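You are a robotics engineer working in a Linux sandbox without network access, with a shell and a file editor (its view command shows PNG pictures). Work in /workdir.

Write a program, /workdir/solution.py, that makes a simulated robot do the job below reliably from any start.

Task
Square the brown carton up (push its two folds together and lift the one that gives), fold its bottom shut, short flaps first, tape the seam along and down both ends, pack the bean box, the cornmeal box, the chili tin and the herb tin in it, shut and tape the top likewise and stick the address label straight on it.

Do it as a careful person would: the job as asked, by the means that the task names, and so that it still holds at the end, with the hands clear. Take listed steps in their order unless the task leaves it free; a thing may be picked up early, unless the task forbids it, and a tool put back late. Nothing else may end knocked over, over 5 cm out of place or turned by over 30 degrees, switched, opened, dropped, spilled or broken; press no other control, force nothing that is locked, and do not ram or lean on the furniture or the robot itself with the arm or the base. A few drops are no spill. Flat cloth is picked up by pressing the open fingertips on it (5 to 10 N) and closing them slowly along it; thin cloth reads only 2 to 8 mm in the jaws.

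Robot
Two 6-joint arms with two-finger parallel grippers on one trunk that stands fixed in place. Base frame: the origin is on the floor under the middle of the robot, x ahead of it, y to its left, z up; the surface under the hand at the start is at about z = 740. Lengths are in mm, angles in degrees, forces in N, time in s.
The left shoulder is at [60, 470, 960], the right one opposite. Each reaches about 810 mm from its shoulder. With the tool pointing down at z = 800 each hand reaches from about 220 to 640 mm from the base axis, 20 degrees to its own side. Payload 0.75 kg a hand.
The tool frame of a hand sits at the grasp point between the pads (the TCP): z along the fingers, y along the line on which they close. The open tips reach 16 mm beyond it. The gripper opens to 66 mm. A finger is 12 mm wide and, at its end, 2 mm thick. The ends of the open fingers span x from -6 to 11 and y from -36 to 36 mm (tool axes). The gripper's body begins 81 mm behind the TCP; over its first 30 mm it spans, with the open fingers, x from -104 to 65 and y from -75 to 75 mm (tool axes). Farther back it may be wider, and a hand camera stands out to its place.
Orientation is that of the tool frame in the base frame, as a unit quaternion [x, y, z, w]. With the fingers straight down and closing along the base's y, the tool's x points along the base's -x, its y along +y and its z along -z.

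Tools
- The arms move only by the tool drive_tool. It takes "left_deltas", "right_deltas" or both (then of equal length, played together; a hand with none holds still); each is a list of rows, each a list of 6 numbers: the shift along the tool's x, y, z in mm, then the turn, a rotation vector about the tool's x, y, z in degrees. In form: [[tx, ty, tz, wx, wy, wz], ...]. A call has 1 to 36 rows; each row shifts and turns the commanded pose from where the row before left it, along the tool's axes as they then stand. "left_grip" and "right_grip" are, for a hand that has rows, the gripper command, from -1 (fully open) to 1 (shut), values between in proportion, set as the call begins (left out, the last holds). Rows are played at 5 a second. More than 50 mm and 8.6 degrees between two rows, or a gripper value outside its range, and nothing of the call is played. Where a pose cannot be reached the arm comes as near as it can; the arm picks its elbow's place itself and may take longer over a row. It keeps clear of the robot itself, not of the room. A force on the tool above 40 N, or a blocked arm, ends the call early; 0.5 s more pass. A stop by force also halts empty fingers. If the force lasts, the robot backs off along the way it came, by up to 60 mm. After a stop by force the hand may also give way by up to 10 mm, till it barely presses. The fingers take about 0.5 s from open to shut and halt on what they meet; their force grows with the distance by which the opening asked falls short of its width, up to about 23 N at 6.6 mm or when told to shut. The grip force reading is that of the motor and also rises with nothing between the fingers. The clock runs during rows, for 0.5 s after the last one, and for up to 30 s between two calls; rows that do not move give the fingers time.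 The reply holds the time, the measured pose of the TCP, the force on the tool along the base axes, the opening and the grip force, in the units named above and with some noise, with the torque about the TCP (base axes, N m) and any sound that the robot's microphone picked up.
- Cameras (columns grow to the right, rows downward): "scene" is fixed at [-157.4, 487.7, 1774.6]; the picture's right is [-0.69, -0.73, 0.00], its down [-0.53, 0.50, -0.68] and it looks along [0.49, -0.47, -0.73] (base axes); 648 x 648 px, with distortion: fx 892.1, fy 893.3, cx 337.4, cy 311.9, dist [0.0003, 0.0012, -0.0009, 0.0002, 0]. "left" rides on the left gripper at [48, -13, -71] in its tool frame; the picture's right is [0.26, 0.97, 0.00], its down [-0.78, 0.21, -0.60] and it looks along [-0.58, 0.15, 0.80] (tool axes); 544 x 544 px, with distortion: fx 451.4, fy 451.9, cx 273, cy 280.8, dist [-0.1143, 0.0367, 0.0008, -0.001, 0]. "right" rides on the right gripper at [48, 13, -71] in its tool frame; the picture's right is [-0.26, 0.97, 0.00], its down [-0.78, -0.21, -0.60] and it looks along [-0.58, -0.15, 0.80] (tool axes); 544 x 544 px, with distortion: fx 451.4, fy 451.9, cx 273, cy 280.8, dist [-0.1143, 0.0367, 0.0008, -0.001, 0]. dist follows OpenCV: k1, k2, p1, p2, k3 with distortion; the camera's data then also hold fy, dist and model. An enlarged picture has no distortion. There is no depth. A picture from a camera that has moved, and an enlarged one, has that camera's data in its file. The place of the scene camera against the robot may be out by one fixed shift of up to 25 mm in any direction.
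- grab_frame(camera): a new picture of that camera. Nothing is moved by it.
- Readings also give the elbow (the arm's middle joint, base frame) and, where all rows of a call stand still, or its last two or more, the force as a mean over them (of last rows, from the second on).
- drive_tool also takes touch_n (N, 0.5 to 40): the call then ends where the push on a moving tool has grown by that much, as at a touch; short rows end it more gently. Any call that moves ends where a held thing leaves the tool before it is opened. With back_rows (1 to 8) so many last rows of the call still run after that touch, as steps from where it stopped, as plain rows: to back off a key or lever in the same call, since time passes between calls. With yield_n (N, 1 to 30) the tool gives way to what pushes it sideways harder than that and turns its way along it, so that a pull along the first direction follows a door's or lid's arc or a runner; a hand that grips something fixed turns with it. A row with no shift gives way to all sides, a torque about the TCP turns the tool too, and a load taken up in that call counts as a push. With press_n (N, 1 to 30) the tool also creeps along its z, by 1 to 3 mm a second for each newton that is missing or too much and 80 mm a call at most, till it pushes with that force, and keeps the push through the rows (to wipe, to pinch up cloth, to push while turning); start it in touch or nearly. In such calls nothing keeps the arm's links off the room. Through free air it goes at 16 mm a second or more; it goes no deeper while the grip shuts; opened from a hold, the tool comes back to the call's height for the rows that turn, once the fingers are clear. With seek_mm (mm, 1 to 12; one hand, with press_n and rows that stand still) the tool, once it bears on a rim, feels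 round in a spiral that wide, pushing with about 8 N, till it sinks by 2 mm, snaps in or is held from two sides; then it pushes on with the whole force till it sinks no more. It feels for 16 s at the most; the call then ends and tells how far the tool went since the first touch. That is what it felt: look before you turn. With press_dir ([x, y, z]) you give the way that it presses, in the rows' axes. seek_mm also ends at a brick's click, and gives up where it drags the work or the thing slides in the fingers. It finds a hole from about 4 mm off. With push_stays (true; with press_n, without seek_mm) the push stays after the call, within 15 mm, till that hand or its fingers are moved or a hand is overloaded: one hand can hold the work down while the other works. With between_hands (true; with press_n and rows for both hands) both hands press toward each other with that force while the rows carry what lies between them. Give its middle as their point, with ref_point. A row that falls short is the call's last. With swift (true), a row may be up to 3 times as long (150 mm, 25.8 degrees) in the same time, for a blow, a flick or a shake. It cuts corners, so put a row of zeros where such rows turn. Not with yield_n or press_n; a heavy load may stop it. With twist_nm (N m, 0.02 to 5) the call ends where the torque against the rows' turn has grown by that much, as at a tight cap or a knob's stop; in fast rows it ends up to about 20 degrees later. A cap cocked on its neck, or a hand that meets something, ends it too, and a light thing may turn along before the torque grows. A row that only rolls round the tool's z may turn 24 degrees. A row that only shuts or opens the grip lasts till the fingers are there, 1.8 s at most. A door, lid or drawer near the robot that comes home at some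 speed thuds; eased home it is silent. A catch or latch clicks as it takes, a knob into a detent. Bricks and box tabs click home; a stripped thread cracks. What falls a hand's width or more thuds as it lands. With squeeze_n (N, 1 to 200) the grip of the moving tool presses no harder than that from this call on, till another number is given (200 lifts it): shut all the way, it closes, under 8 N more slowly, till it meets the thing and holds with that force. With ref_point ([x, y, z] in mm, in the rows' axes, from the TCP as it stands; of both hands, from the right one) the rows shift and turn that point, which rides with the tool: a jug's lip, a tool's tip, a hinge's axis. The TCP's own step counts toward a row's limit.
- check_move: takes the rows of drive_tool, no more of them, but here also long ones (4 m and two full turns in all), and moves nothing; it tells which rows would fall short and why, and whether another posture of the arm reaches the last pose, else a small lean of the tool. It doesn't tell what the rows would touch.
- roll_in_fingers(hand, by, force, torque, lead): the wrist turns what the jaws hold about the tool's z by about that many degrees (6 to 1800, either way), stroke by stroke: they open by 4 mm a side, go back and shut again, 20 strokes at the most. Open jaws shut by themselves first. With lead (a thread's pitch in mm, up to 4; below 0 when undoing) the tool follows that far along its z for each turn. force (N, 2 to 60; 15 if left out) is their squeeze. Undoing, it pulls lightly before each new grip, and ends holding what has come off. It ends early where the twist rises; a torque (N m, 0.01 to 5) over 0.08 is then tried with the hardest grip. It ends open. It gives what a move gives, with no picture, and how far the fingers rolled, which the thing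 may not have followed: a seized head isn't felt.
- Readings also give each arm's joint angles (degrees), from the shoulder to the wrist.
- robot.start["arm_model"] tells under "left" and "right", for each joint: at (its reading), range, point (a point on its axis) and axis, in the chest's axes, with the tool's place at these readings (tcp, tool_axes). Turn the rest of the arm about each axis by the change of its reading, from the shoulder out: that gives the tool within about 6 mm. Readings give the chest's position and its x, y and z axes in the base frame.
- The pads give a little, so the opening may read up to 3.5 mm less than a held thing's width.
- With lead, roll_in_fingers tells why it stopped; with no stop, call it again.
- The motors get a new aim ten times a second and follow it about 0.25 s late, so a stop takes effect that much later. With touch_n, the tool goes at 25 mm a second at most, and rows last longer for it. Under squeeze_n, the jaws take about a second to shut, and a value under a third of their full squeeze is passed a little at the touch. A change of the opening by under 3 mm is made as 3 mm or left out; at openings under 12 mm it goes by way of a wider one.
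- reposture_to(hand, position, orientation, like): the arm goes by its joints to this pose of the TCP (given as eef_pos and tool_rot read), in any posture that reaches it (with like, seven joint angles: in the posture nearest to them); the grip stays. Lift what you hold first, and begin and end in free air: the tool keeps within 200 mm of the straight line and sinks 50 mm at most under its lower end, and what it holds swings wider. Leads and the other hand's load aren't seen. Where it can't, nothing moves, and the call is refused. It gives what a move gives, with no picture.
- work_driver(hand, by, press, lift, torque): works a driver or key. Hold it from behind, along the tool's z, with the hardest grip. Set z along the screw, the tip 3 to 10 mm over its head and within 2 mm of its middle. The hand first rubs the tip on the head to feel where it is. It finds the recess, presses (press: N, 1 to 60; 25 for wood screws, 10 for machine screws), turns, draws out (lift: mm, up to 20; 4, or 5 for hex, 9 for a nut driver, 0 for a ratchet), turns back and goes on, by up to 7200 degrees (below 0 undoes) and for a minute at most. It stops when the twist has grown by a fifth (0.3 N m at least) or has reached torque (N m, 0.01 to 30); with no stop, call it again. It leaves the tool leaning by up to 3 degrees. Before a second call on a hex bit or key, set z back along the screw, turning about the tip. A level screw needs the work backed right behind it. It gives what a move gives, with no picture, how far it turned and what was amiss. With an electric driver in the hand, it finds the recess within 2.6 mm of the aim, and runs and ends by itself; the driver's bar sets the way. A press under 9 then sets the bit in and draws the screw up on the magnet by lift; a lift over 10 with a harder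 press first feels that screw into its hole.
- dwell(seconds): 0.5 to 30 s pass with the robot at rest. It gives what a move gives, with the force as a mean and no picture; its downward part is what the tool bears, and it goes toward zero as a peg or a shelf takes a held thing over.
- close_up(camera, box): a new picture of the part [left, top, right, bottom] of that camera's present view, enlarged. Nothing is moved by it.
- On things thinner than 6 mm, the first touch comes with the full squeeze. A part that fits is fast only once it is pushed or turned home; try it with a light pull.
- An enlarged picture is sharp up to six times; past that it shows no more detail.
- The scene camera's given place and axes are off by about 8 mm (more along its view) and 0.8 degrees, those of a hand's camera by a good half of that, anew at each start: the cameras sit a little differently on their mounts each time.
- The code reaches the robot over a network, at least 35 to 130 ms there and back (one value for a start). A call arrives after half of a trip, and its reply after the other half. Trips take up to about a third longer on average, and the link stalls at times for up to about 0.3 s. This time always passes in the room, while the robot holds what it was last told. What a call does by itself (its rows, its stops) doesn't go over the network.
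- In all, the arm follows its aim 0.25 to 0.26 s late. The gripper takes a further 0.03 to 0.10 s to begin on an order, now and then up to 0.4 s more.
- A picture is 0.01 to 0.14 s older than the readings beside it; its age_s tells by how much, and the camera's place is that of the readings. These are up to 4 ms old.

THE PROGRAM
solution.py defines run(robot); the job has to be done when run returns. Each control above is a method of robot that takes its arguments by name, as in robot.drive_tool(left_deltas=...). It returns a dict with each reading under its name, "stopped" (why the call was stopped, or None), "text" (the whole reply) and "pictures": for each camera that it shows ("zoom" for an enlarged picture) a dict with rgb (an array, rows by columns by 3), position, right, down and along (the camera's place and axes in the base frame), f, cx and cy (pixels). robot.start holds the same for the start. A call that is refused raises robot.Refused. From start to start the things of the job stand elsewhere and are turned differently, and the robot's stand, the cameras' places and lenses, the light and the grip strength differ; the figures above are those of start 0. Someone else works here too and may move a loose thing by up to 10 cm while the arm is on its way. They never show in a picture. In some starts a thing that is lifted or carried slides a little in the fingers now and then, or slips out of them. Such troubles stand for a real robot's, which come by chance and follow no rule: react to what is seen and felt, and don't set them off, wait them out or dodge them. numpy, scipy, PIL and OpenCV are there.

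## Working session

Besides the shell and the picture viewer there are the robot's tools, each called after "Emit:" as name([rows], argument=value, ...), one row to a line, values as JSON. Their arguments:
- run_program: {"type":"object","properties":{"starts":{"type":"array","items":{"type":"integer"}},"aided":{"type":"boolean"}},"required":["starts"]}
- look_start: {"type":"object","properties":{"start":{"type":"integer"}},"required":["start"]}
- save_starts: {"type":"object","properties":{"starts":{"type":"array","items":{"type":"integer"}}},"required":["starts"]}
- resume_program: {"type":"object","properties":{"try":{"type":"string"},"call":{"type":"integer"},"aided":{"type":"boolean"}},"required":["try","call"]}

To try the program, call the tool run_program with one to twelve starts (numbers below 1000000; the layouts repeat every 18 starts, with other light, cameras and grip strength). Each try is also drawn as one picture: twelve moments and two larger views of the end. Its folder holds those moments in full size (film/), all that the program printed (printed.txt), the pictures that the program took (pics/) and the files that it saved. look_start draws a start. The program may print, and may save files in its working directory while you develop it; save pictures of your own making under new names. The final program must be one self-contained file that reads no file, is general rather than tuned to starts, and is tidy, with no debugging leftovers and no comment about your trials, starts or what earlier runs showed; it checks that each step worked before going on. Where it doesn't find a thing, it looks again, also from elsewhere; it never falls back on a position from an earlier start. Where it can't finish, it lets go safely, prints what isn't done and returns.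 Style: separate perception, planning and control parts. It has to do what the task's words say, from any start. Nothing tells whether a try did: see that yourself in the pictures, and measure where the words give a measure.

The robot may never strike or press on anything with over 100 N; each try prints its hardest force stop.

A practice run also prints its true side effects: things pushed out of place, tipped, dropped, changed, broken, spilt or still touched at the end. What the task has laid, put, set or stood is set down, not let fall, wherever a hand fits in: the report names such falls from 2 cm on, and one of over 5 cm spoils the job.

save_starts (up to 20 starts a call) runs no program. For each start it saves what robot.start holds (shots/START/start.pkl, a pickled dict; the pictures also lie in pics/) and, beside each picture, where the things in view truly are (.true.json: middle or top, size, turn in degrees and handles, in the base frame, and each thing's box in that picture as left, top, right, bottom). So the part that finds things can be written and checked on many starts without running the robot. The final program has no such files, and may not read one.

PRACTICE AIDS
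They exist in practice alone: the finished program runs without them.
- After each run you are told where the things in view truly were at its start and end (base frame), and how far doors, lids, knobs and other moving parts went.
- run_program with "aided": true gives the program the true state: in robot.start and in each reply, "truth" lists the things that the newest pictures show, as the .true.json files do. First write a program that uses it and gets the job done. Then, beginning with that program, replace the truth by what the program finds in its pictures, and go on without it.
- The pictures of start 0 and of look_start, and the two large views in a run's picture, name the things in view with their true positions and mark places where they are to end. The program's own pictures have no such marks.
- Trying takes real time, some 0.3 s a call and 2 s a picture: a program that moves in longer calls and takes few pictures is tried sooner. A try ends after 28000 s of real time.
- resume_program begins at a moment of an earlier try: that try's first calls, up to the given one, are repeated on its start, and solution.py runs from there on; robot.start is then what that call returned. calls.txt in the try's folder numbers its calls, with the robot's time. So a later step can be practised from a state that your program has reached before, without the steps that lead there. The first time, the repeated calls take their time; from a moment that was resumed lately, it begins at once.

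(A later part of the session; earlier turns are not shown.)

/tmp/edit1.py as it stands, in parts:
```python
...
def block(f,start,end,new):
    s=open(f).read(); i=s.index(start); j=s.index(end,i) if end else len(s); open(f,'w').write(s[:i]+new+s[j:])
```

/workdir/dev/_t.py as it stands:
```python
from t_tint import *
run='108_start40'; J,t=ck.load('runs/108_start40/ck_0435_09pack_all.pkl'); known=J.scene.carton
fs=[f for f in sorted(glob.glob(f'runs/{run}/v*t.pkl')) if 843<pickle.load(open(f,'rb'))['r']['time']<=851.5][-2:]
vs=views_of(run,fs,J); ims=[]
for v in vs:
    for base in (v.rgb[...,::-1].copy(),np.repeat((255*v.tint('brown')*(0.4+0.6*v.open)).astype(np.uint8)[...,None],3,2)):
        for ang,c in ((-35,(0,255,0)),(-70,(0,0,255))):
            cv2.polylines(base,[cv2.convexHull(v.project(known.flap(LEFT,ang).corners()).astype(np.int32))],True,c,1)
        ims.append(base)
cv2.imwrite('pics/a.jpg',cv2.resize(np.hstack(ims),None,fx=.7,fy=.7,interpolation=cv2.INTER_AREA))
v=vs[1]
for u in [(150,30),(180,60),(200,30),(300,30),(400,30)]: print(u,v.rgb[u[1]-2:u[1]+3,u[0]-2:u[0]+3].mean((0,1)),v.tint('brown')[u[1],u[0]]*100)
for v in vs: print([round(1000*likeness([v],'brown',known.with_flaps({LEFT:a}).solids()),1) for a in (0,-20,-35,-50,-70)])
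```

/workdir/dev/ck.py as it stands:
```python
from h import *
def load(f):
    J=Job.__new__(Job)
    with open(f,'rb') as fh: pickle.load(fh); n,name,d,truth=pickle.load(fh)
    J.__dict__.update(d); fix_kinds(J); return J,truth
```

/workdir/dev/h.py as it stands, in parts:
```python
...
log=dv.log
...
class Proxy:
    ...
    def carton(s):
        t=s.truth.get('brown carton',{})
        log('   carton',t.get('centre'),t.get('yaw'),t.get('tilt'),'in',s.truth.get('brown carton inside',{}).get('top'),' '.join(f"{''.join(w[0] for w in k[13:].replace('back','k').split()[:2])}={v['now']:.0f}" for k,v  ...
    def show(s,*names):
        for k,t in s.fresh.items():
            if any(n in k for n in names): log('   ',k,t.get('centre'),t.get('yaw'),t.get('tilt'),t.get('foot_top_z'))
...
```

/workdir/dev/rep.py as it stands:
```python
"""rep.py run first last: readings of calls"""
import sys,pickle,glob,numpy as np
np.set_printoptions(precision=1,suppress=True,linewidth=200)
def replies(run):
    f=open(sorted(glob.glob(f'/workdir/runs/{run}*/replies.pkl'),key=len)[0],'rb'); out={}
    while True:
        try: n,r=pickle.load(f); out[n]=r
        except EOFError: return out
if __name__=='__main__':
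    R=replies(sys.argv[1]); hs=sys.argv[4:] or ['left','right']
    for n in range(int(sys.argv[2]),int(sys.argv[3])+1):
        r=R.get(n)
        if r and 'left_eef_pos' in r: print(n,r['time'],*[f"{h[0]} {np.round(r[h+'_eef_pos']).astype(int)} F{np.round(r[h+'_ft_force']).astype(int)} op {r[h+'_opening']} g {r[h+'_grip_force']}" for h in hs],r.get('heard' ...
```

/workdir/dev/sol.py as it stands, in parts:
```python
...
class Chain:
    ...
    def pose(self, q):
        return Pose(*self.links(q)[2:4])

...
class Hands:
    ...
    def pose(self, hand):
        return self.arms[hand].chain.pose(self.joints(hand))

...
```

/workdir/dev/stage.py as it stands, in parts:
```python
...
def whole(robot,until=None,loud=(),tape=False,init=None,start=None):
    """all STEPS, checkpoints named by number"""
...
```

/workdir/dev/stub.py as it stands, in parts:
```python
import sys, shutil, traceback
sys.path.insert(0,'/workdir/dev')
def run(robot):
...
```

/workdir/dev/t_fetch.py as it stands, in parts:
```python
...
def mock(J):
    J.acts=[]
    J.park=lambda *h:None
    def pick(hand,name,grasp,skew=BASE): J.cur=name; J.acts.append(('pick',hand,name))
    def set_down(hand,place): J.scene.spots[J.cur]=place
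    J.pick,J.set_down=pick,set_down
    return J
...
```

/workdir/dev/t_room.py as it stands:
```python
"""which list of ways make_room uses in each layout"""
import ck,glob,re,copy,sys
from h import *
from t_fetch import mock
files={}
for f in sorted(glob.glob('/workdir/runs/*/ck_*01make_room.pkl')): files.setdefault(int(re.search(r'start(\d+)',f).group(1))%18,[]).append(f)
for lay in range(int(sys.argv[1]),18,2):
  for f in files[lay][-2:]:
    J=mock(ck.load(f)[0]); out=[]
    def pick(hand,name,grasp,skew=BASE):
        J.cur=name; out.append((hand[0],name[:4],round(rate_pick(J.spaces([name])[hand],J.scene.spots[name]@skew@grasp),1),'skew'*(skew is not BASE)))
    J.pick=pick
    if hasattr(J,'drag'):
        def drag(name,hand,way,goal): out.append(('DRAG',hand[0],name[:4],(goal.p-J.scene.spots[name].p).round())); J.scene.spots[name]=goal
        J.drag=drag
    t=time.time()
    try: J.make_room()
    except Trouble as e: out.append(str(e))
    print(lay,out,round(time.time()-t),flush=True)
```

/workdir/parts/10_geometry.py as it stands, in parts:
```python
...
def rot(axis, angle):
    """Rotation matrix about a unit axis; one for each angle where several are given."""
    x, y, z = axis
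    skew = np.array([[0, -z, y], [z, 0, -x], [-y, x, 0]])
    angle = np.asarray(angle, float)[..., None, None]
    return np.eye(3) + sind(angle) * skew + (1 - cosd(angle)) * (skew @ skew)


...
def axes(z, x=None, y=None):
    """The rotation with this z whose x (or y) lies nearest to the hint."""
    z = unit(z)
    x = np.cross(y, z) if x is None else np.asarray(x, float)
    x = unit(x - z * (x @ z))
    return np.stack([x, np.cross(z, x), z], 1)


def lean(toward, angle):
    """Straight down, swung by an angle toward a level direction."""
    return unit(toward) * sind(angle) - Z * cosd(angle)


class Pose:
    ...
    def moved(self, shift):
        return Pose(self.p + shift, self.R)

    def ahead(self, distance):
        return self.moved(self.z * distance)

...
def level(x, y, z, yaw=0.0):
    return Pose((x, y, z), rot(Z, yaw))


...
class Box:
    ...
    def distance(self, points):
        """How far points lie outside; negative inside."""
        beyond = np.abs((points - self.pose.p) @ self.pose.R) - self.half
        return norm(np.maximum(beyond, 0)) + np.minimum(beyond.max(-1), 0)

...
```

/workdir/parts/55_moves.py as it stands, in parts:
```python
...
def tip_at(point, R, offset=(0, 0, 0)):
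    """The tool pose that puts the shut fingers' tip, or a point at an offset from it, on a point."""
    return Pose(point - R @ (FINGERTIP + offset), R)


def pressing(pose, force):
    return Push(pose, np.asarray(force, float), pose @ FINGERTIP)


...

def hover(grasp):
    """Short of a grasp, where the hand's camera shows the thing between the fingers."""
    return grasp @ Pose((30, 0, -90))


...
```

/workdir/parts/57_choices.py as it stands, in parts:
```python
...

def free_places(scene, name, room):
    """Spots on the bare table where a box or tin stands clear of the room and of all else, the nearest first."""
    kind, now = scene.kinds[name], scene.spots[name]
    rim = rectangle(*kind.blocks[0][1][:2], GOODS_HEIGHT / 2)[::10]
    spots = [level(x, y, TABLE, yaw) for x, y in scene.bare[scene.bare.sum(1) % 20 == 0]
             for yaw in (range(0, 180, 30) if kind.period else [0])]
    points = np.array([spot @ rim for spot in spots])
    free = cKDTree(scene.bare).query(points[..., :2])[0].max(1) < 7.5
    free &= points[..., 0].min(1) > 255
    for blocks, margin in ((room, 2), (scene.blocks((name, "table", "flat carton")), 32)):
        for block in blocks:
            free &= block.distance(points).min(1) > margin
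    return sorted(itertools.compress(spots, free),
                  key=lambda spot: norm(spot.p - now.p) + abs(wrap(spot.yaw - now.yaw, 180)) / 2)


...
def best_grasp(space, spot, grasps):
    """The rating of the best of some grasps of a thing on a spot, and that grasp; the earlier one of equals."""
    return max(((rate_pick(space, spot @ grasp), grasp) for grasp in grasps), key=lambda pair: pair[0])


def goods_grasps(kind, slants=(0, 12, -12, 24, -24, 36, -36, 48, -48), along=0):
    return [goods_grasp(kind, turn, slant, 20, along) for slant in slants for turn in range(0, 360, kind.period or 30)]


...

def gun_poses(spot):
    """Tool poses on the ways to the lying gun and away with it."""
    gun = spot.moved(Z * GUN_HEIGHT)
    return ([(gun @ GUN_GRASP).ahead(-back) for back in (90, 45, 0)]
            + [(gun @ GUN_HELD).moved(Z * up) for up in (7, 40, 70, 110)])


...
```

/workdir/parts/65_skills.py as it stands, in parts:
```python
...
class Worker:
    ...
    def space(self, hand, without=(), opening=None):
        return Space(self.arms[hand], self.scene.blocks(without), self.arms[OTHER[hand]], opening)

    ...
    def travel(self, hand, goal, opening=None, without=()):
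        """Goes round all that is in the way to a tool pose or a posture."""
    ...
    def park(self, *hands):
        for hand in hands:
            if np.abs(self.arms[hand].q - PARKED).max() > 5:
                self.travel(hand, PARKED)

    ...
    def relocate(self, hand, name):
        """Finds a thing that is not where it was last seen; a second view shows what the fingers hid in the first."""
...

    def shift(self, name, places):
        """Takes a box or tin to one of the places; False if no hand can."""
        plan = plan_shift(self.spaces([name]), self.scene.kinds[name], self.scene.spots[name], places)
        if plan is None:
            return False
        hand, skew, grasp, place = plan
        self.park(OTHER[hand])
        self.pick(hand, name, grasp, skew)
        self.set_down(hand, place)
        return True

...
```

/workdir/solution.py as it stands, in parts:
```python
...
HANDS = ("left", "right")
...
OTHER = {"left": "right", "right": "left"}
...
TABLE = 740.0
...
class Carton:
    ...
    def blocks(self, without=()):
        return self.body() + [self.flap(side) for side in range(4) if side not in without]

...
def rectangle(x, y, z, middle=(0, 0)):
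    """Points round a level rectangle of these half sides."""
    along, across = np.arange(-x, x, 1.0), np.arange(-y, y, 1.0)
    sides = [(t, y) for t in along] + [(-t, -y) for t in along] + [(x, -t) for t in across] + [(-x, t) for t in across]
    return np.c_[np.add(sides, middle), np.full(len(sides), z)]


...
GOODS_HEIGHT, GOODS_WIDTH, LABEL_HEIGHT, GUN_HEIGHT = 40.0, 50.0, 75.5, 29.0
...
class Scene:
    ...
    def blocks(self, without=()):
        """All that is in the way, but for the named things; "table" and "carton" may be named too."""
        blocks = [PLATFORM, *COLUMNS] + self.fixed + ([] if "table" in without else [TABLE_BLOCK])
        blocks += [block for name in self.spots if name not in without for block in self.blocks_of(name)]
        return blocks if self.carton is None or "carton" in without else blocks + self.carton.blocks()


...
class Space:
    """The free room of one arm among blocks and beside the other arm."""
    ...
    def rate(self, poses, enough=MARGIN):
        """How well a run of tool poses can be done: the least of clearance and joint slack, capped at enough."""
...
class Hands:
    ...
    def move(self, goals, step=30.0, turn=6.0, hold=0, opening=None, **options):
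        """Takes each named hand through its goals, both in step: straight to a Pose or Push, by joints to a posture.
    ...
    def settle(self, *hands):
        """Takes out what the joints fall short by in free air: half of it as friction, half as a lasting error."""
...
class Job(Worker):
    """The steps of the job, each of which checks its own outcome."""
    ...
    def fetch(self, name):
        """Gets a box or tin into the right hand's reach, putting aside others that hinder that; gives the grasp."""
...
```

```bash
cd /workdir; cp -r parts /tmp/parts_120; cp solution.py /tmp/final_120.py; sed -n 115,135p parts/10_geometry.py; cat > /tmp/e1.py <<'E'
import sys; sys.path.insert(0,'/workdir/dev'); from ed import *
P='/workdir/parts/'
sub(P+'55_moves.py','''def hover(grasp):''','''def goods_drag(kind, spot, direction, R):
    """The shut hand on top of a box or tin, behind its middle so that it does not tip as it is drawn along."""
    return tip_at(spot.p + Z * kind.blocks[0][1][2] - 10 * direction, R)


def hover(grasp):''')
sub(P+'57_choices.py','''def free_places(scene, name, room):
    """Spots on the bare table where a box or tin stands clear of the room and of all else, the nearest first."""
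    kind, now = scene.kinds[name], scene.spots[name]
    rim = rectangle(*kind.blocks[0][1][:2], GOODS_HEIGHT / 2)[::10]
    spots = [level(x, y, TABLE, yaw) for x, y in scene.bare[scene.bare.sum(1) % 20 == 0]
             for yaw in (range(0, 180, 30) if kind.period else [0])]
    points = np.array([spot @ rim for spot in spots])
    free = cKDTree(scene.bare).query(points[..., :2])[0].max(1) < 7.5
    free &= points[..., 0].min(1) > 255
''','''def rims(kind, spots):
    """Points round the middle of a box or tin, for each of some spots."""
    rim = rectangle(*kind.blocks[0][1][:2], GOODS_HEIGHT / 2)[::10]
    return np.array([spot @ rim for spot in spots])


def on_bare_table(scene, points):
    return (cKDTree(scene.bare).query(points[..., :2])[0].max(-1) < 7.5) & (points[..., 0].min(-1) > 255)


def free_places(scene, name, room):
    """Spots on the bare table where a box or tin stands clear of the room and of all else, the nearest first."""
    kind, now = scene.kinds[name], scene.spots[name]
    spots = [level(x, y, TABLE, yaw) for x, y in scene.bare[scene.bare.sum(1) % 20 == 0]
             for yaw in (range(0, 180, 30) if kind.period else [0])]
    points = rims(kind, spots)
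    free = on_bare_table(scene, points)
''')
sub(P+'57_choices.py','''def gun_poses(spot):''','''def room_to_take(spaces, kind, spot):
    return max(best_grasp(space, spot, goods_grasps(kind))[0] for space in spaces.values())


def plan_drag(spaces, scene, name):
    """A hand, its way on top of a hemmed-in box or tin, and the roomy spot that this draws it to; or None."""
    kind, spot = scene.kinds[name], scene.spots[name]
    others = scene.blocks((name, "table"))
    shut = {hand: Space(space.arm, space.blocks, opening=0) for hand, space in spaces.items()}
    leans = [(0, 0), *itertools.product((15, 30, 45), range(0, 360, 45))]
    touches = [(hand, axes(lean(rot(Z, azimuth) @ X, angle), x=rot(Z, roll) @ X))
               for angle, azimuth in leans for roll in range(0, 360, 30) for hand in HANDS]
    touches = [(hand, R) for hand, R in touches if shut[hand].rate([goods_drag(kind, spot, 0, R)]) > 4]
    for length, azimuth in itertools.product((35, 55, 80, 110), range(0, 360, 30)):
        direction = rot(Z, azimuth) @ X
        stages = [spot.moved(direction * along) for along in np.linspace(0, length, 6)]
        points = rims(kind, stages)
        gaps = np.min([block.distance(points).min(1) for block in others], 0)
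        if (gaps.min() < min(gaps[0], 6) - 2 or gaps[-1] < 18 or not on_bare_table(scene, points[-1])
                or room_to_take(spaces, kind, stages[-1]) < 11):
            continue
        for hand, R in touches:
            way = [goods_drag(kind, stage, direction, R) for stage in stages]
            if shut[hand].rate([way[0].ahead(-50), *way, way[-1].ahead(-50)]) > 8:
                return hand, way, stages[-1]
    return None


def gun_poses(spot):''')
sub(P+'65_skills.py','''    def shift(self, name, places):
        """Takes a box or tin to one of the places; False if no hand can."""
        plan =''','''    def drag(self, name, hand, way, goal):
        """Draws a box or tin over the table with the shut fingers on its top, and sees where it has got to."""
        self.park(OTHER[hand])
        self.travel(hand, way[0].ahead(-50), 0)
        self.hands.move({hand: way[0].moved(Z * 8)}, step=12)
        self.hands.settle(hand)
        self.hands.move({hand: [pressing(pose, -7 * Z) for pose in way[:1] * 2 + way]}, step=5, hold=1)
        self.scene.spots[name] = goal
        self.hands.move({hand: [way[-1].moved(Z * 10), way[-1].ahead(-50)]}, step=12)
        self.relocate(hand, name)

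    def loosen(self, name):
        """Draws a box or tin out of a place where the open fingers have no room round it."""
        spaces = self.spaces([name])
        for _ in range(2):
            if room_to_take(spaces, self.scene.kinds[name], self.scene.spots[name]) > 3:
                return
            plan = plan_drag(spaces, self.scene, name)
            if plan is None:
                return
            self.drag(name, *plan)

    def shift(self, name, places):
        """Takes a box or tin to one of the places; False if no hand can."""
        self.loosen(name)
        plan =''')
E
./py /tmp/e1.py; ./build; sed -i 's/^    J.pick,J.set_down=pick,set_down/    def drag(name,hand,way,goal): J.acts.append(("DRAG",hand,name,(goal.p-J.scene.spots[name].p).round()[:2],round(np.degrees(np.arccos(-way[0].z[2]))))); J.scene.spots[name]=goal\n    J.pick,J.set_down,J.drag=pick,set_down,drag/' dev/t_fetch.py
cat > /tmp/t_bad.py <<'E'
from t_fetch import *
bad=pickle.load(open('/tmp/bad0.pkl','rb'))+pickle.load(open('/tmp/bad1.pkl','rb'))
J=ck.load(files[8])[0]; sc=J.scene; sc.spots.pop('bean box'); sc.spots['cornmeal box']=level(532,115,TABLE,-37); print({k:(v.p[:2],round(v.yaw)) for k,v in sc.spots.items()}); bad.append((8,'cornmeal box',sc))
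for lay,name,sc in bad:
    J=mock(ck.load(files[lay])[0]); J.scene=sc; t=time.time(); p=sc.spots[name].p[:2]
    try: J.fetch(name); r='ok'
    except Trouble: r='FAIL'
    print(lay,name,p,r,J.acts,round(time.time()-t,1),flush=True)
E
cp /tmp/t_bad.py dev/t_bad.py; (timeout 300 ./py dev/t_room.py 1 > /tmp/r1.txt 2>&1; timeout 300 ./py dev/t_room.py 0 > /tmp/r0.txt 2>&1) & ./py dev/t_bad.py; wait; cat /tmp/r0.txt /tmp/r1.txt | sed "s/np.float64//g; s/'//g" | grep "DRAG\|skew\|(-"
```

```text
class Box:
    """A block between two corners in a frame."""

    def __init__(self, frame, low, high):
        self.pose = frame @ Pose((vec(*low) + high) / 2)
        self.half = np.abs(vec(*high) - low) / 2

    def distance(self, points):
        """How far points lie outside; negative inside."""
        beyond = np.abs((points - self.pose.p) @ self.pose.R) - self.half
        return norm(np.maximum(beyond, 0)) + np.minimum(beyond.max(-1), 0)

    def corners(self):
        return self.pose @ (np.array(list(itertools.product((-1, 1), repeat=3))) * self.half)

    def balls(self, size=18):
        """Rows of centre and radius that fill the block."""
        radius = min(size, max(self.half.min(), 6))
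        spans = [np.linspace(-s, s, int(np.ceil(s / radius)) + 1) for s in np.maximum(self.half - radius, 0)]
        centres = self.pose @ np.array(list(itertools.product(*spans)))
        return np.c_[centres, np.full(len(centres), 1.15 * radius)]
{'cornmeal box': (array([532., 115.]), -37), 'chili tin': (array([290.7, 202.5]), 0), 'herb tin': (array([473.2, 191.8]), 0), 'label': (array([577.1, 207.7]), 1), 'tape gun': (array([ 624.4, -571.6]), -16)}
12 herb tin [559.  -82.6] FAIL [] 3.1
16 bean box [543.1 184.7] FAIL [('pick', 'left', 'herb tin')] 5.0
16 bean box [645.4 196.8] ok [('DRAG', 'left', 'bean box', array([-18.,  30.]), 30), ('pick', 'left', 'bean box')] 0.9
9 cornmeal box [509.7  96.4] FAIL [('pick', 'left', 'chili tin'), ('pick', 'left', 'herb tin')] 8.7
13 cornmeal box [482.   10.7] ok [('DRAG', 'left', 'cornmeal box', array([28., 48.]), 15), ('pick', 'left', 'cornmeal box')] 1.4
8 cornmeal box [532. 115.] ok [('DRAG', 'left', 'cornmeal box', array([-48., -28.]), 0), ('pick', 'left', 'cornmeal box')] 1.1
12 [(l, bean, 12, ), (DRAG, l, corn, array([-30., -18.,   0.])), (l, corn, 12, ), (l, chil, 12, )] 3
12 [(l, bean, 12, ), (DRAG, l, corn, array([-30., -18.,   0.])), (l, corn, 12, ), (l, chil, 12, )] 3
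5 [(l, bean, 12, skew), (l, chil, 12, ), (l, herb, 12, ), (r, corn, 12, ), (l, corn, 12, )] 13
5 [(l, bean, 12, skew), (r, corn, 12, ), (l, corn, 12, ), (l, chil, 12, ), (l, herb, 12, )] 12
7 [(l, bean, 12, ), (l, herb, 12, ), (DRAG, l, corn, array([-18., -30.,   0.])), (l, corn, (11.3), )] 3
7 [(l, bean, 12, ), (l, herb, 12, ), (DRAG, l, corn, array([-18., -30.,   0.])), (l, corn, (11.3), )] 3
```

```bash
cd /workdir; grep -c "def loosen\|def drag\|def plan_drag" dev/sol.py; cmp solution.py /tmp/final_120.py && echo same; cat > /tmp/t_b2.py <<'E'
from t_fetch import *
bad=pickle.load(open('/tmp/bad0.pkl','rb'))+pickle.load(open('/tmp/bad1.pkl','rb'))
for lay,name,sc in bad:
    if (lay,round(sc.spots[name].p[0])) not in ((16,543),(9,510),(12,559)): continue
    J=mock(ck.load(files[lay])[0]); J.scene=sc; kind=sc.kinds[name]; spot=sc.spots[name]; sp=J.spaces([name])
    print(lay,name,{k:(v.p[:2],round(v.yaw)) for k,v in sc.spots.items()},'carton',sc.carton.pose.p,'room',room_to_take(sp,kind,spot))
    shut={h:Space(s.arm,s.blocks,opening=0) for h,s in sp.items()}
    leans=[(0,0),*itertools.product((15,30,45),range(0,360,45))]
    t=[(shut[h].rate([goods_drag(kind,spot,0,axes(lean(rot(Z,az)@X,an),x=rot(Z,r)@X))]),h,an,az) for an,az in leans for r in range(0,360,30) for h in HANDS]
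    print('  touches',sum(a[0]>4 for a in t),max(t))
    others=sc.blocks((name,'table'))
    for L in (35,55,80,110):
        row=[]
        for az in range(0,360,30):
            d=rot(Z,az)@X; st=[spot.moved(d*a) for a in np.linspace(0,L,6)]; pts=rims(kind,st); g=np.min([b.distance(pts).min(1) for b in others],0)
            if g.min()>=min(g[0],6)-2: row.append((az,round(g[-1]),bool(on_bare_table(sc,pts[-1])),round(room_to_take(sp,kind,st[-1]))))
        print('  ',L,round(g[0]),row)
E
cp /tmp/t_b2.py dev/_t.py; ./py dev/_t.py
```

```text
3
same
12 herb tin {'herb tin': (array([559. , -82.6]), 0), 'label': (array([409.3, 121.6]), 16), 'tape gun': (array([ 575.4, -568. ]), 1)} carton [ 394.2 -165.3  842.8] room -11.55246982090852
  touches 0 (np.float64(2.7893490400656944), 'left', 45, 315)
   35 19 [(0, 29, True, 1), (30, 33, True, -9), (60, 44, True, -6), (90, 41, True, -6), (120, 30, True, 7), (150, 15, True, -4), (270, 19, True, -11), (300, 36, True, -6), (330, 33, True, 5)]
   55 19 [(0, 12, True, 4), (30, 18, True, -14), (60, 35, True, -2), (90, 59, True, 12), (120, 45, True, 12), (150, 22, True, 2), (270, 19, True, -13), (300, 36, True, 6), (330, 19, True, 4)]
   80 19 [(60, 24, True, -6), (90, 59, True, 8), (120, 64, True, 8), (150, 30, True, 10), (270, 22, True, 10), (300, 26, True, 12)]
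   110 19 [(60, 11, True, 6), (90, 42, True, 7), (120, 39, True, 7), (150, 40, True, 4), (270, 26, False, 12), (300, 13, True, 8)]
16 bean box {'bean box': (array([543.1, 184.7]), 0), 'cornmeal box': (array([570., 330.]), -90), 'chili tin': (array([330.7, 154.3]), 0), 'herb tin': (array([455. , 143.6]), 0), 'label': (array([550.3,  93.7]), 1), 'tape gun': (array([ 587.2, -625.6]), 7)} carton [ 406.1 -156.5  842.8] room -16.295400523443284
  touches 134 (22.0, 'left', 45, 315)
   35 5 [(0, 4, True, -19), (30, 22, True, -7), (60, 35, False, 6), (90, 28, False, 10), (120, 21, False, 7)]
   55 5 [(0, 4, True, -20), (30, 32, True, 2), (60, 20, False, 2), (90, 13, False, 2), (120, 20, False, 12)]
   80 5 [(0, 4, True, -20), (30, 28, True, 10)]
   110 5 [(0, 4, False, -21), (30, 13, True, 12)]
9 cornmeal box {'cornmeal box': (array([509.7,  96.4]), 60), 'chili tin': (array([263.2,  55.7]), 0), 'herb tin': (array([443.2, 103.2]), 0), 'label': (array([571.3,  36. ]), -12), 'tape gun': (array([ 546.4, -636. ]), -3)} carton [ 399.  -158.6  842.8] room -12.728244110103518
  touches 14 (np.float64(6.376728874192775), 'left', 45, 0)
   35 4 [(60, 6, True, 4), (240, 2, True, -11)]
   55 4 [(60, 6, True, 12), (240, 2, True, -12)]
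   80 4 [(60, 6, True, 12), (240, 4, True, -14)]
   110 4 [(60, 32, True, 12), (240, 19, True, -15)]
```

```bash
cd /workdir; cat > /tmp/e2.py <<'E'
import sys; sys.path.insert(0,'/workdir/dev'); from ed import *
P='/workdir/parts/'
block(P+'57_choices.py','def plan_drag(','def gun_poses(','''def plan_drag(spaces, scene, name):
    """A hand, its way on top of a hemmed-in box or tin, and the roomy spot that this draws it to; or None."""
    kind, spot = scene.kinds[name], scene.spots[name]
    others = scene.blocks((name, "table"))
    shut = {hand: Space(space.arm, space.blocks, opening=0) for hand, space in spaces.items()}

    def rate(option):
        hand, way = option
        return shut[hand].rate([way[0].ahead(-50), *way, way[-1].ahead(-50)], 12)

    touches = [(hand, axes(lean(rot(Z, azimuth) @ X, angle), x=rot(Z, roll) @ X))
               for angle, azimuth in [(0, 0), *itertools.product((15, 30, 45), range(0, 360, 45))]
               for roll in range(0, 360, 30) for hand in HANDS]
    touches = [(hand, R) for hand, R in touches if rate((hand, [goods_drag(kind, spot, 0, R)])) > 0]
    for length, azimuth in itertools.product((35, 55, 80, 110), range(0, 360, 30)):
        direction = rot(Z, azimuth) @ X
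        stages = [spot.moved(direction * along) for along in np.linspace(0, length, 6)]
        points = rims(kind, stages)
        gaps = np.min([block.distance(points).min(1) for block in others], 0)
        if (touches and gaps.min() > min(gaps[0], 6) - 2 and on_bare_table(scene, points[-1])
                and room_to_take(spaces, kind, stages[-1]) > 9):
            best = max(((hand, [goods_drag(kind, stage, direction, R) for stage in stages]) for hand, R in touches),
                       key=rate)
            if rate(best) > 2:
                return (*best, stages[-1])
    return None


''')
E
./py /tmp/e2.py; ./build; grep -n "def gun_poses" -B4 parts/57_choices.py; ./py dev/t_bad.py
cat > dev/exp.py <<'E'
from stage import *
def init(P,J):
    f=J.drag
    def drag(name,hand,way,goal):
        log('DRAG',name,hand,J.scene.spots[name].p,round(J.scene.spots[name].yaw),'->',goal.p,'z',way[0].z); q=P.quiet; P.quiet=False
        try: f(name,hand,way,goal)
        finally: P.quiet=q
        log('  now',J.scene.spots[name].p,round(J.scene.spots[name].yaw)); P.show(name[:4],'label')
    Job.drag=lambda s,*a:drag(*a)
def run(robot):
    s=int(os.getcwd().split('_start')[-1])
    whole(robot,tape=None,until=10 if s>100 else 2,init=init)
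E
cat dev/stub.py; cp dev/stub.py solution.py
```

```text
174-                return (*best, stages[-1])
175-    return None
176-
177-
178:def gun_poses(spot):
{'cornmeal box': (array([532., 115.]), -37), 'chili tin': (array([290.7, 202.5]), 0), 'herb tin': (array([473.2, 191.8]), 0), 'label': (array([577.1, 207.7]), 1), 'tape gun': (array([ 624.4, -571.6]), -16)}
12 herb tin [559.  -82.6] FAIL [] 4.6
16 bean box [543.1 184.7] ok [('DRAG', 'left', 'bean box', array([69., 40.]), 15), ('pick', 'left', 'bean box')] 1.4
16 bean box [645.4 196.8] ok [('DRAG', 'left', 'bean box', array([-18.,  30.]), 30), ('pick', 'left', 'bean box')] 1.2
9 cornmeal box [509.7  96.4] ok [('DRAG', 'left', 'cornmeal box', array([28., 48.]), 45), ('pick', 'left', 'cornmeal box')] 1.6
13 cornmeal box [482.   10.7] ok [('DRAG', 'left', 'cornmeal box', array([28., 48.]), 15), ('pick', 'left', 'cornmeal box')] 1.7
8 cornmeal box [532. 115.] ok [('DRAG', 'left', 'cornmeal box', array([-18., -30.]), 15), ('pick', 'left', 'cornmeal box')] 1.4
import sys, shutil, traceback
sys.path.insert(0,'/workdir/dev')
def run(robot):
    shutil.copy('/workdir/dev/exp.py','exp_used.txt'); shutil.copy('/workdir/dev/sol.py','sol_used.txt')
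    import exp
    try: exp.run(robot)
    except Exception: exp.log(traceback.format_exc()[-900:])
```

Emit:
run_program(starts=[97,66], aided=true)

```text
start 97: the program ran to its end; ended at 251 s after 126 calls; force stops 0; side effects: none; picture: runs/121_start97/film.png
truly, at the start (base frame, mm): brown carton middle [436.0, -179.0, 742.0], turned -114.0 degrees; bean box middle [323.0, -5.0, 760.0], turned 1.0 degrees; brown carton inside top [395.0, -161.0, 818.0], turned -114.0 degrees; cornmeal box middle [574.0, 22.0, 760.0], turned -19.0 degrees; chili tin middle [454.0, 194.0, 760.0], turned -90.0 degrees; herb tin middle [465.0, 45.0, 760.0], turned 145.0 degrees; address label middle [552.0, 143.0, 815.0], turned -90.0 degrees; brown carton left bottom flap middle [373.0, -112.0, 748.0], turned to 0.0 degrees (shut 90.0, open 0.0); brown carton front bottom flap middle [355.0, -142.0, 742.0], turned to 0.0 degrees (shut 90.0, open 0.0); brown carton left wall middle [450.0, -147.0, 748.0], turned to 2.0 degrees (shut 90.0, open 0.0); brown carton back bottom flap middle [293.0, -279.0, 751.0], turned to 0.0 degrees (shut 90.0, open 0.0); brown carton back wall middle [374.0, -316.0, 751.0], turned to 178.0 degrees (shut 90.0, open 0.0); brown carton right bottom flap middle [282.0, -312.0, 744.0], turned to -0.0 degrees (shut 90.0, open 0.0); label feeder middle [578.0, 142.0, 777.0], turned -90.0 degrees; brown carton left top flap middle [528.0, -182.0, 748.0], turned to 0.0 degrees (shut 90.0, open 0.0); brown carton right wall middle [359.0, -348.0, 744.0], turned to 2.0 degrees (shut 90.0, open 0.0)
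truly, at the end (base frame, mm): brown carton middle [436.0, -179.0, 742.0], turned -114.0 degrees; bean box middle [328.0, 132.0, 760.0], turned 30.0 degrees; cornmeal box middle [638.0, 302.0, 760.0], turned -60.0 degrees; chili tin middle [454.0, 194.0, 760.0], turned -90.0 degrees; herb tin middle [549.0, 273.0, 760.0], turned 147.0 degrees; address label middle [552.0, 143.0, 815.0], turned -90.0 degrees; wooden tray middle [397.0, 390.0, 752.0], turned -90.0 degrees; label feeder middle [578.0, 142.0, 777.0], turned -90.0 degrees; red tape gun middle [435.0, -553.0, 769.0], turned 15.0 degrees; brown carton right top flap middle [436.0, -383.0, 744.0], turned to -0.0 degrees (shut 90.0, open 0.0); brown carton right wall middle [359.0, -348.0, 744.0], turned to 2.0 degrees (shut 90.0, open 0.0); brown carton back top flap middle [455.0, -352.0, 751.0], turned to 0.0 degrees (shut 90.0, open 0.0); brown carton back wall middle [374.0, -316.0, 751.0], turned to 178.0 degrees (shut 90.0, open 0.0); brown carton right bottom flap middle [282.0, -312.0, 744.0], turned to -0.0 degrees (shut 90.0, open 0.0); brown carton back bottom flap middle [293.0, -279.0, 751.0], turned to 0.0 degrees (shut 90.0, open 0.0); leaflet middle [821.0, 750.0, 873.0], turned -90.0 degrees
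truly, parts that move: brown carton left bottom flap turns from 90 (shut) to 0 (open) degrees: 0 at the start, 0 to 0 on the way, 0 at the end; brown carton front bottom flap turns from 90 (shut) to 0 (open) degrees: 0 at the start, 0 to 0 on the way, 0 at the end; brown carton left wall turns from 90 (shut) to 0 (open) degrees: 2 at the start, 2 to 2 on the way, 2 at the end; brown carton back bottom flap turns from 90 (shut) to 0 (open) degrees: 0 at the start, 0 to 0 on the way, 0 at the end; brown carton back wall turns from 90 (shut) to 0 (open) degrees: 178 at the start, 178 to 178 on the way, 178 at the end; brown carton right bottom flap turns from 90 (shut) to 0 (open) degrees: -0 at the start, -0 to -0 on the way, -0 at the end; brown carton left top flap turns from 90 (shut) to 0 (open) degrees: 0 at the start, 0 to 0 on the way, 0 at the end; brown carton right wall turns from 90 (shut) to 0 (open) degrees: 2 at the start, 2 to 2 on the way, 2 at the end

start 66: the program ran to its end; ended at 386 s after 175 calls; force stops 0; side effects: none; picture: runs/121_start66/film.png
truly, at the start (base frame, mm): brown carton middle [448.0, -228.0, 742.0], turned -129.0 degrees; bean box middle [263.0, 51.0, 760.0], turned -32.0 degrees; brown carton inside top [413.0, -200.0, 818.0], turned -129.0 degrees; cornmeal box middle [425.0, 3.0, 760.0], turned 179.0 degrees; chili tin middle [257.0, -51.0, 760.0], turned 94.0 degrees; herb tin middle [534.0, -2.0, 760.0], turned 95.0 degrees; address label middle [407.0, 122.0, 815.0], turned -74.0 degrees; brown carton front top flap middle [517.0, -283.0, 742.0], turned to 0.0 degrees (shut 90.0, open 0.0); brown carton back top flap middle [424.0, -400.0, 751.0], turned to 0.0 degrees (shut 90.0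, open 0.0); brown carton left top flap middle [536.0, -253.0, 748.0], turned to 0.0 degrees (shut 90.0, open 0.0); brown carton back wall middle [354.0, -345.0, 751.0], turned to 178.0 degrees (shut 90.0, open 0.0); brown carton left wall middle [470.0, -200.0, 748.0], turned to 2.0 degrees (shut 90.0, open 0.0); red tape gun middle [432.0, -525.0, 769.0], turned -2.0 degrees; brown carton front bottom flap middle [378.0, -172.0, 742.0], turned to 0.0 degrees (shut 90.0, open 0.0); brown carton left bottom flap middle [403.0, -147.0, 748.0], turned to 0.0 degrees (shut 90.0, open 0.0); brown carton back bottom flap middle [285.0, -289.0, 751.0], turned to 0.0 degrees (shut 90.0, open 0.0)
truly, at the end (base frame, mm): brown carton middle [448.0, -228.0, 742.0], turned -129.0 degrees; bean box middle [286.0, 191.0, 760.0], turned 90.0 degrees; brown carton inside top [413.0, -200.0, 818.0], turned -129.0 degrees; cornmeal box middle [581.0, 222.0, 760.0], turned 180.0 degrees; chili tin middle [567.0, 128.0, 760.0], turned -176.0 degrees; herb tin middle [559.0, -17.0, 760.0], turned 98.0 degrees; address label middle [407.0, 122.0, 815.0], turned -74.0 degrees; label feeder middle [432.0, 129.0, 777.0], turned -74.0 degrees; red tape gun middle [432.0, -525.0, 769.0], turned -2.0 degrees; wooden tray middle [347.0, 390.0, 752.0], turned -90.0 degrees; brown carton back top flap middle [424.0, -400.0, 751.0], turned to 0.0 degrees (shut 90.0, open 0.0); brown carton back wall middle [354.0, -345.0, 751.0], turned to 178.0 degrees (shut 90.0, open 0.0); brown carton right bottom flap middle [266.0, -319.0, 744.0], turned to -0.0 degrees (shut 90.0, open 0.0); brown carton back bottom flap middle [285.0, -289.0, 751.0], turned to 0.0 degrees (shut 90.0, open 0.0); brown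 carton front top flap middle [517.0, -283.0, 742.0], turned to 0.0 degrees (shut 90.0, open 0.0); brown carton left bottom flap middle [403.0, -147.0, 748.0], turned to 0.0 degrees (shut 90.0, open 0.0)
truly, parts that move: brown carton front top flap turns from 90 (shut) to 0 (open) degrees: 0 at the start, 0 to 0 on the way, 0 at the end; brown carton back top flap turns from 90 (shut) to 0 (open) degrees: 0 at the start, 0 to 0 on the way, 0 at the end; brown carton left top flap turns from 90 (shut) to 0 (open) degrees: 0 at the start, 0 to 0 on the way, 0 at the end; brown carton back wall turns from 90 (shut) to 0 (open) degrees: 178 at the start, 178 to 178 on the way, 178 at the end; brown carton left wall turns from 90 (shut) to 0 (open) degrees: 2 at the start, 2 to 2 on the way, 2 at the end; brown carton front bottom flap turns from 90 (shut) to 0 (open) degrees: 0 at the start, 0 to 0 on the way, 0 at the end; brown carton left bottom flap turns from 90 (shut) to 0 (open) degrees: 0 at the start, 0 to 0 on the way, 0 at the end; brown carton back bottom flap turns from 90 (shut) to 0 (open) degrees: 0 at the start, 0 to 0 on the way, 0 at the end
```

```bash
cd /workdir; for s in 97 66; do echo == $s; grep -A16 "^DRAG" runs/121_start$s/log.txt | cut -c1-170; grep -i "trouble\|Error" runs/121_start$s/log.txt; done
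```

```text
== 97
DRAG cornmeal box right [577.5  22.5 740. ] -19 -> [560.   -7.8 740. ] z [ 0.5  0.5 -0.7]
#97 l [ 376  527 1019] e [ 3.   1.5 -1.8] F [2 0 1] op 61.8 q [-10 -19 119   0  59   0] 
#98 r [547   2 828] e [-0.1  3.5  2.5] F [-4 -3  2] op 0.0 q [  43   50   66    3   17 -128] 
#99 r [572  26 801] e [-0.   2.2  2.9] F [-5 -5  2] op 0.0 q [  43   61   50    2   23 -128] 
#100 r [572  26 799] e [-0.   2.   1.1] F [1 0 2] op 0.0 q [  43   61   50    2   23 -128] 
#101 r [570  25 794] e [-2.7  0.8 -4. ] F [ 3  4 -1] op 0.0 q [  43   61   50    2   23 -128] 
#102 r [573  23 797] e [ 1.  -0.5 -1.4] F [ 1  0 -1] op 0.0 q [  43   61   50    1   23 -128] 
#103 r [571  23 794] e [-1.3 -1.2 -4.6] F [ 4  3 -2] op 0.0 q [  43   61   50    3   23 -129] 
#104 r [552  -2 792] e [-3.2  4.6  2.2] F [5 6 7] op 0.0 q [  43   54   66    8   13 -133] 
#105 r [528 -32 818] e [-1.9 -0.6 -8. ] F [ 3  4 -2] op 0.0 q [  42   44   79    9   11 -136] 
#106 r [ 508  -53 1082] e [ 3.   0.6 -3.9] F [ 0  0 -1] op 66.0 q [  50   33   43  -23   72 -142] 
#108 r [ 542 -121 1070] e [1.  1.9 1.7] F [-1  0  0] op 66.0 q [  39   34   41  -11   78 -118] 
  now [560.   -0.3 740. ] -16
    cornmeal box [556.0, -1.0, 760.0] -16.0 0 [740.0, 780.0]
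    address label [552.0, 143.0, 815.0] -90.0 0 [814.0, 816.0]
    label feeder [578.0, 142.0, 777.0] -90.0 0 [740.0, 815.0]
   carton [436.0, -179.0, 742.0] -114.0 0 in [395.0, -161.0, 818.0] kb=0 kt=0 kw=178 fb=0 ft=0 lb=0 lt=0 lw=2 rb=-0 rt=-0 rw=2
== 66
DRAG cornmeal box left [428.2   4.3 740. ] -1 -> [397.9 -13.2 740. ] z [ 0.  0. -1.]
#78 l [435   9 848] e [ 0.3 -0.3  2.2] F [-6  7 -1] op 0.0 q [  50   61   28    0   89 -129] 
#79 l [435  10 806] e [0.6 0.5 2.5] F [ 0 -1  1] op 0.0 q [  50   62   34    0   82 -129] 
#80 l [435  11 801] e [ 0.6  2.1 -2.6] F [-6  8  0] op 0.0 q [  50   64   32    0   83 -129] 
#81 l [433  10 796] e [-1.6  1.  -8.4] F [ 7 -8 -1] op 0.0 q [  50   64   33    0   82 -129] 
#82 l [433  11 801] e [-1.3  1.2 -2.7] F [ 3 -3 -1] op 0.0 q [  50   63   33    0   83 -129] 
#83 l [436   9 810] e [1.8 0.2 6.2] F [-5  8  1] op 0.0 q [  50   63   31    0   84 -128] 
#84 l [419   5 793] e [15.4 13.2 -3. ] F [ 7 -2  8] op 0.0 q [  52   62   37    0   80 -125] 
#85 l [402  -7 839] e [-2.3  1.5 -7.4] F [ 1  0 -1] op 0.0 q [  54   60   32    0   87 -125] 
#86 l [ 343   27 1081] e [-0.9 -0.6 -5.2] F [ 3 -6  2] op 66.0 q [ 69  30  48 -33  94 -97] 
#88 l [ 424   57 1083] e [ 2.5  1.7 -4.4] F [ 4 -6  2] op 66.0 q [  53   23   56  -14   77 -137] 
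  now [407.9  -5.7 740. ] -1
    cornmeal box [405.0, -7.0, 760.0] 179.0 0 [740.0, 780.0]
    address label [407.0, 122.0, 815.0] -74.0 0 [814.0, 816.0]
    label feeder [432.0, 129.0, 777.0] -74.0 0 [740.0, 815.0]
  STOP 100 stopped in row 4 (left hand): the held thing left the tool; the commanded pose is now the measured one
DRAG cornmeal box left [444.    6.2 740. ] 1 -> [413.7 -11.3 740. ] z [ 0.3  0.  -1. ]
#107 l [434  12 849] e [1.2 0.7 5.6] F [0 2 1] op 0.0 q [  54   49   53  -11   68 -114] 
#108 l [434  12 844] e [1.  0.4 0.9] F [0 0 1] op 0.0 q [  54   49   53  -13   68 -121] 
#109 l [447  10 805] e [ 1.4 -0.7  2.3] F [-5  5  0] op 0.0 q [  53   54   51  -13   64 -121] 
#110 l [446  11 803] e [-0.2  0.1 -0.2] F [-5  6  0] op 0.0 q [  53   55   51  -13   65 -121] 
#111 l [432   5 794] e [16.  11.2 -0.4] F [ 5 -2  7] op 0.0 q [  55   55   52  -14   64 -117] 
#112 l [403  -6 835] e [-0.1  0.5 -8.6] F [ 5 -7 -2] op 0.0 q [  58   50   53  -13   69 -117] 
#113 l [ 361   28 1083] e [ 1.4 -1.4 -3.6] F [ 1 -1 -2] op 66.0 q [  67   31   45  -33   94 -100] 
#115 l [ 439   58 1082] e [ 2.9 -0.2 -5.9] F [ 4 -6  2] op 66.0 q [  51   26   52  -13   78 -139] 
  now [422.3  -4.2 740. ] 1
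    cornmeal box [420.0, -5.0, 760.0] -179.0 0 [740.0, 780.0]
    address label [407.0, 122.0, 815.0] -74.0 0 [814.0, 816.0]
    label feeder [432.0, 129.0, 777.0] -74.0 0 [740.0, 815.0]
  STOP 124 stopped in row 5 (left hand): the held thing left the tool; the commanded pose is now the measured one
DRAG cornmeal box left [500.4  39.  740. ] 7 -> [405.2 -16.  740. ] z [ 0.3  0.  -1. ]
#152 l [517  50 880] e [27.4  5.7 37.4] F [ 1 -1  1] op 0.0 q [ 44  51  43  -4  70 -68] 
#153 l [491  45 845] e [1.8 1.3 1.6] F [ 2 -1  1] op 0.0 q [  48   52   48  -12   69 -128] 
#154 l [504  44 805] e [ 1.2 -0.2  2.7] F [-5  5  2] op 0.0 q [  47   58   45  -12   66 -129] 
#155 l [503  43 803] e [ 0.2 -0.9 -0.3] F [ 0 -1  2] op 0.0 q [  47   58   45  -11   66 -128] 
#156 l [425   3 794] e [17.8 13.8 -1.3] F [ 7 -1  8] op 0.0 q [  56   54   54  -15   63 -116] 
#157 l [393  -9 835] e [-1.   2.  -8.3] F [ 5 -7 -1] op 0.0 q [  59   49   55  -13   68 -116] 
#158 l [ 354   26 1082] e [ 3.2  0.8 -4.1] F [ 1  0 -2] op 66.0 q [ 68  31  45 -33  95 -99] 
#160 l [ 429   57 1084] e [ 3.2  1.6 -4.2] F [ 5 -6  2] op 66.0 q [  53   24   54  -13   77 -138] 
  now [412.   -7.1 740. ] 6
    cornmeal box [410.0, -8.0, 760.0] -174.0 0 [740.0, 780.0]
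    address label [407.0, 122.0, 815.0] -74.0 0 [814.0, 816.0]
    label feeder [432.0, 129.0, 777.0] -74.0 0 [740.0, 815.0]
   carton [448.0, -228.0, 742.0] -129.0 0 in [413.0, -200.0, 818.0] kb=0 kt=0 kw=178 fb=0 ft=0 lb=0 lt=0 lw=2 rb=-0 rt=-0 rw=2
   est [ 448.  -227.2  740. ] -127.9
== CK 175 before 02square t=386.2
real time 305 cpu 77
```

```bash
cd /workdir; ./py dev/rep.py 121_start66 89 101 left 2>&1 | cut -c1-200; ./py dev/rep.py 121_start66 116 175 left 2>&1 | cut -c1-200; ls -d runs/*_start66; grep -c "left the tool" runs/*_start66/log.txt
```

```text
90 200.5 l [382  -1 858] F[-1  3  0] op 66.0 g 0.1  
92 201.8 l [423  -2 817] F[-4  6  0] op 62.1 g 0.0  
93 202.8 l [421  -6 816] F[-3  6  0] op 62.1 g 0.1  
94 203.8 l [419  -1 811] F[0 0 0] op 62.1 g 0.1  
95 204.8 l [421  -5 814] F[-1  0 -2] op 62.1 g 0.1  
96 205.8 l [421  -4 817] F[-2  3 -1] op 62.1 g 0.1  
97 207.2 l [430  -4 781] F[-4  6  1] op 62.1 g 0.1  
98 209.7 l [432  -5 781] F[-1  2  2] op 49.2 g 9.3  
99 211.4 l [429  -3 841] F[ 0 -1 -4] op 49.2 g 9.0  
100 213.7 l [540  41 902] F[ 2 -2  1] op 25.2 g 0.0  stopped in row 4 (left hand): the held thing left the tool; the commanded pose i
101 215.1 l [540  40 904] F[ 3 -4 -1] op 65.4 g 0.0  
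117 262.9 l [379  -3 847] F[ 0 -1  2] op 66.0 g 0.0  
119 264.1 l [429   2 813] F[-3  5  1] op 62.1 g 0.1  
120 265.1 l [425  -1 812] F[-3  6  0] op 62.1 g 0.1  
121 266.5 l [441  -2 776] F[-4  6  2] op 62.1 g 0.1  
122 268.7 l [444  -3 777] F[0 0 0] op 49.2 g 9.7  
123 270.5 l [441  -2 838] F[ 2 -3 -2] op 49.2 g 9.8  
124 272.4 l [550 100 909] F[ 1 -1 -2] op 31.5 g 0.0  stopped in row 5 (left hand): the held thing left the tool; the commanded pose i
125 273.8 l [551  99 912] F[ 0 -1 -2] op 66.0 g 0.0  
126 274.7 l [551  99 912] F[ 0  1 -1] op 66.0 g 0.1  
127 277.3 l [ 490  153 1083] F[ 2 -2 -1] op 66.0 g 0.0  
129 281.4 l [ 521  110 1089] F[-7  3 -3] op 66.0 g 0.1  
131 290.1 l [253 -51 872] F[0 0 2] op 66.0 g 0.0  
133 291.3 l [273 -42 819] F[ 0 -1  2] op 62.1 g 0.1  
134 292.3 l [271 -40 812] F[ 1 -4 -1] op 62.1 g 0.1  
135 293.3 l [272 -39 814] F[-2  1 -1] op 62.1 g 0.0  
136 294.3 l [273 -41 813] F[ 2 -5 -1] op 62.1 g 0.0  
137 295.3 l [272 -39 813] F[ 0  1 -1] op 62.1 g 0.1  
138 296.7 l [265 -45 780] F[ 0 -1  2] op 62.1 g 0.0  
139 299.1 l [264 -43 776] F[-1  1  2] op 48.9 g 9.8  
140 300.9 l [265 -44 844] F[-1  1 -2] op 48.9 g 9.9  
141 305.1 l [565 137 845] F[-4  2  1] op 48.9 g 9.4  
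142 306.3 l [566 136 791] F[-1  0  0] op 48.9 g 9.4  
143 308.1 l [565 136 778] F[-4  2  2] op 48.9 g 9.4  
144 309.5 l [565 136 776] F[0 0 0] op 61.8 g 0.1  
145 310.9 l [572 128 872] F[-6  5  0] op 61.8 g 0.0  
146 324.1 l [525  15 862] F[ 7 -7  0] op 66.0 g 0.0  
148 326.4 l [ 490   55 1077] F[ 4 -4  1] op 66.0 g 0.1  
150 329.6 l [ 600  109 1069] F[-6  3 -2] op 66.0 g 0.0  
152 340.1 l [516  52 881] F[ 1 -1  1] op 0.0 g 24.1  
153 342.4 l [490  48 845] F[ 2 -1  1] op 0.0 g 24.7  
154 343.9 l [502  46 805] F[-5  5  2] op 0.0 g 23.8  
155 344.8 l [501  46 803] F[ 0 -1  2] op 0.0 g 23.9  
156 352.3 l [424   6 794] F[ 7 -1  8] op 0.0 g 24.3  
157 354.3 l [392  -6 835] F[ 5 -7 -1] op 0.0 g 23.2  
158 356.4 l [ 354   28 1081] F[ 1  0 -2] op 66.0 g 0.1  
160 360.1 l [ 427   59 1083] F[ 5 -6  2] op 66.0 g 0.0  
162 368.3 l [385  -6 868] F[-6  7  0] op 66.0 g 0.0  
164 369.5 l [418  -2 819] F[-5  7  1] op 61.8 g 0.0  
165 370.6 l [415  -5 817] F[-5  6  1] op 61.8 g 0.1  
166 372.0 l [414  -3 776] F[1 0 1] op 61.8 g 0.0  
167 374.4 l [412  -2 772] F[ 2 -2  6] op 49.2 g 9.3  
168 376.3 l [412  -3 840] F[ 0  0 -3] op 49.2 g 9.3  
169 379.7 l [584 224 849] F[1 0 1] op 49.2 g 9.8  
170 380.9 l [584 224 791] F[ 0 -1  0] op 49.2 g 9.4  
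171 382.1 l [583 224 778] F[ 1 -1  0] op 49.2 g 9.6  
172 383.5 l [580 226 773] F[-7  3  2] op 62.4 g 0.0  
173 384.9 l [551 223 860] F[ 6 -3  0] op 62.4 g 0.0  
175 386.2 l [550 223 860] F[ 6 -2  0] op 62.4 g 0.1  
runs/109_start66
runs/121_start66
runs/109_start66/log.txt:2
runs/121_start66/log.txt:2
```

```bash
cd /workdir; grep -B2 -A3 "left the tool" runs/109_start66/log.txt | cut -c1-150; n=$(grep "left the tool" runs/109_start66/log.txt | head -1 | awk '{print $2}'); ./py dev/rep.py 109_start66 $((n-6)) $((n+1)) left | cut -c1-120; n=$(grep "left the tool" runs/109_start66/log.txt | tail -1 | awk '{print $2}'); ./py dev/rep.py 109_start66 $((n-6)) $((n+1))  | cut -c1-170
```

```text
   find blue [265.4  52.5 740. ] -31.9 score 1.33
   find yellow [428.2   5.  740. ] -0.4 score 1.19
  STOP 88 stopped in row 5 (left hand): the held thing left the tool; the commanded pose is now the measured one
  RETRY 88 stopped in row 5 (left hand): the held thing left the tool; the commanded pose is now the measured one ['make_room:1756', '<genexpr>:1756',
   find yellow [502.2  56.7 740. ] 12.8 score 0.46
   find yellow [497.2  59.2 780. ] 13.2 score 0.45
   find yellow [492.2  61.7 815.5] 13.2 score 0.41
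82 174.6 l [430   7 813] F[ 2 -3  1] op 62.1 g 0.1  
83 175.7 l [430  10 809] F[ 2 -4 -1] op 62.1 g 0.0  
84 176.7 l [431  11 810] F[-2  2 -3] op 62.1 g 0.2  
85 178.1 l [447   5 782] F[-2  4  3] op 61.8 g 0.1  
86 180.3 l [449   6 781] F[-4  4  1] op 49.2 g 9.8  
87 181.9 l [446  10 838] F[ 0  0 -4] op 49.2 g 9.4  
88 184.6 l [566  59 911] F[-4  4 -2] op 19.8 g 0.0  stopped in row 5 (left hand): the held thing left the tool; the comm
89 186.0 l [568  58 915] F[ 1 -1 -3] op 66.0 g 0.1  
82 174.6 l [430   7 813] F[ 2 -3  1] op 62.1 g 0.1 r [ 375 -526 1023] F[-1  0  1] op 66.0 g 0.1  
83 175.7 l [430  10 809] F[ 2 -4 -1] op 62.1 g 0.0 r [ 375 -526 1023] F[0 1 0] op 66.0 g 0.0  
84 176.7 l [431  11 810] F[-2  2 -3] op 62.1 g 0.2 r [ 375 -526 1023] F[0 1 0] op 66.0 g 0.0  
85 178.1 l [447   5 782] F[-2  4  3] op 61.8 g 0.1 r [ 375 -526 1023] F[0 0 0] op 66.0 g 0.2  
86 180.3 l [449   6 781] F[-4  4  1] op 49.2 g 9.8 r [ 375 -526 1023] F[0 0 0] op 66.0 g 0.1  
87 181.9 l [446  10 838] F[ 0  0 -4] op 49.2 g 9.4 r [ 375 -526 1023] F[ 0  1 -1] op 66.0 g 0.1  
88 184.6 l [566  59 911] F[-4  4 -2] op 19.8 g 0.0 r [ 375 -526 1023] F[0 0 0] op 66.0 g 0.0  stopped in row 5 (left hand): the held thing left the tool; the commanded po
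89 186.0 l [568  58 915] F[ 1 -1 -3] op 66.0 g 0.1 r [ 375 -526 1023] F[0 0 1] op 66.0 g 0.1  
```

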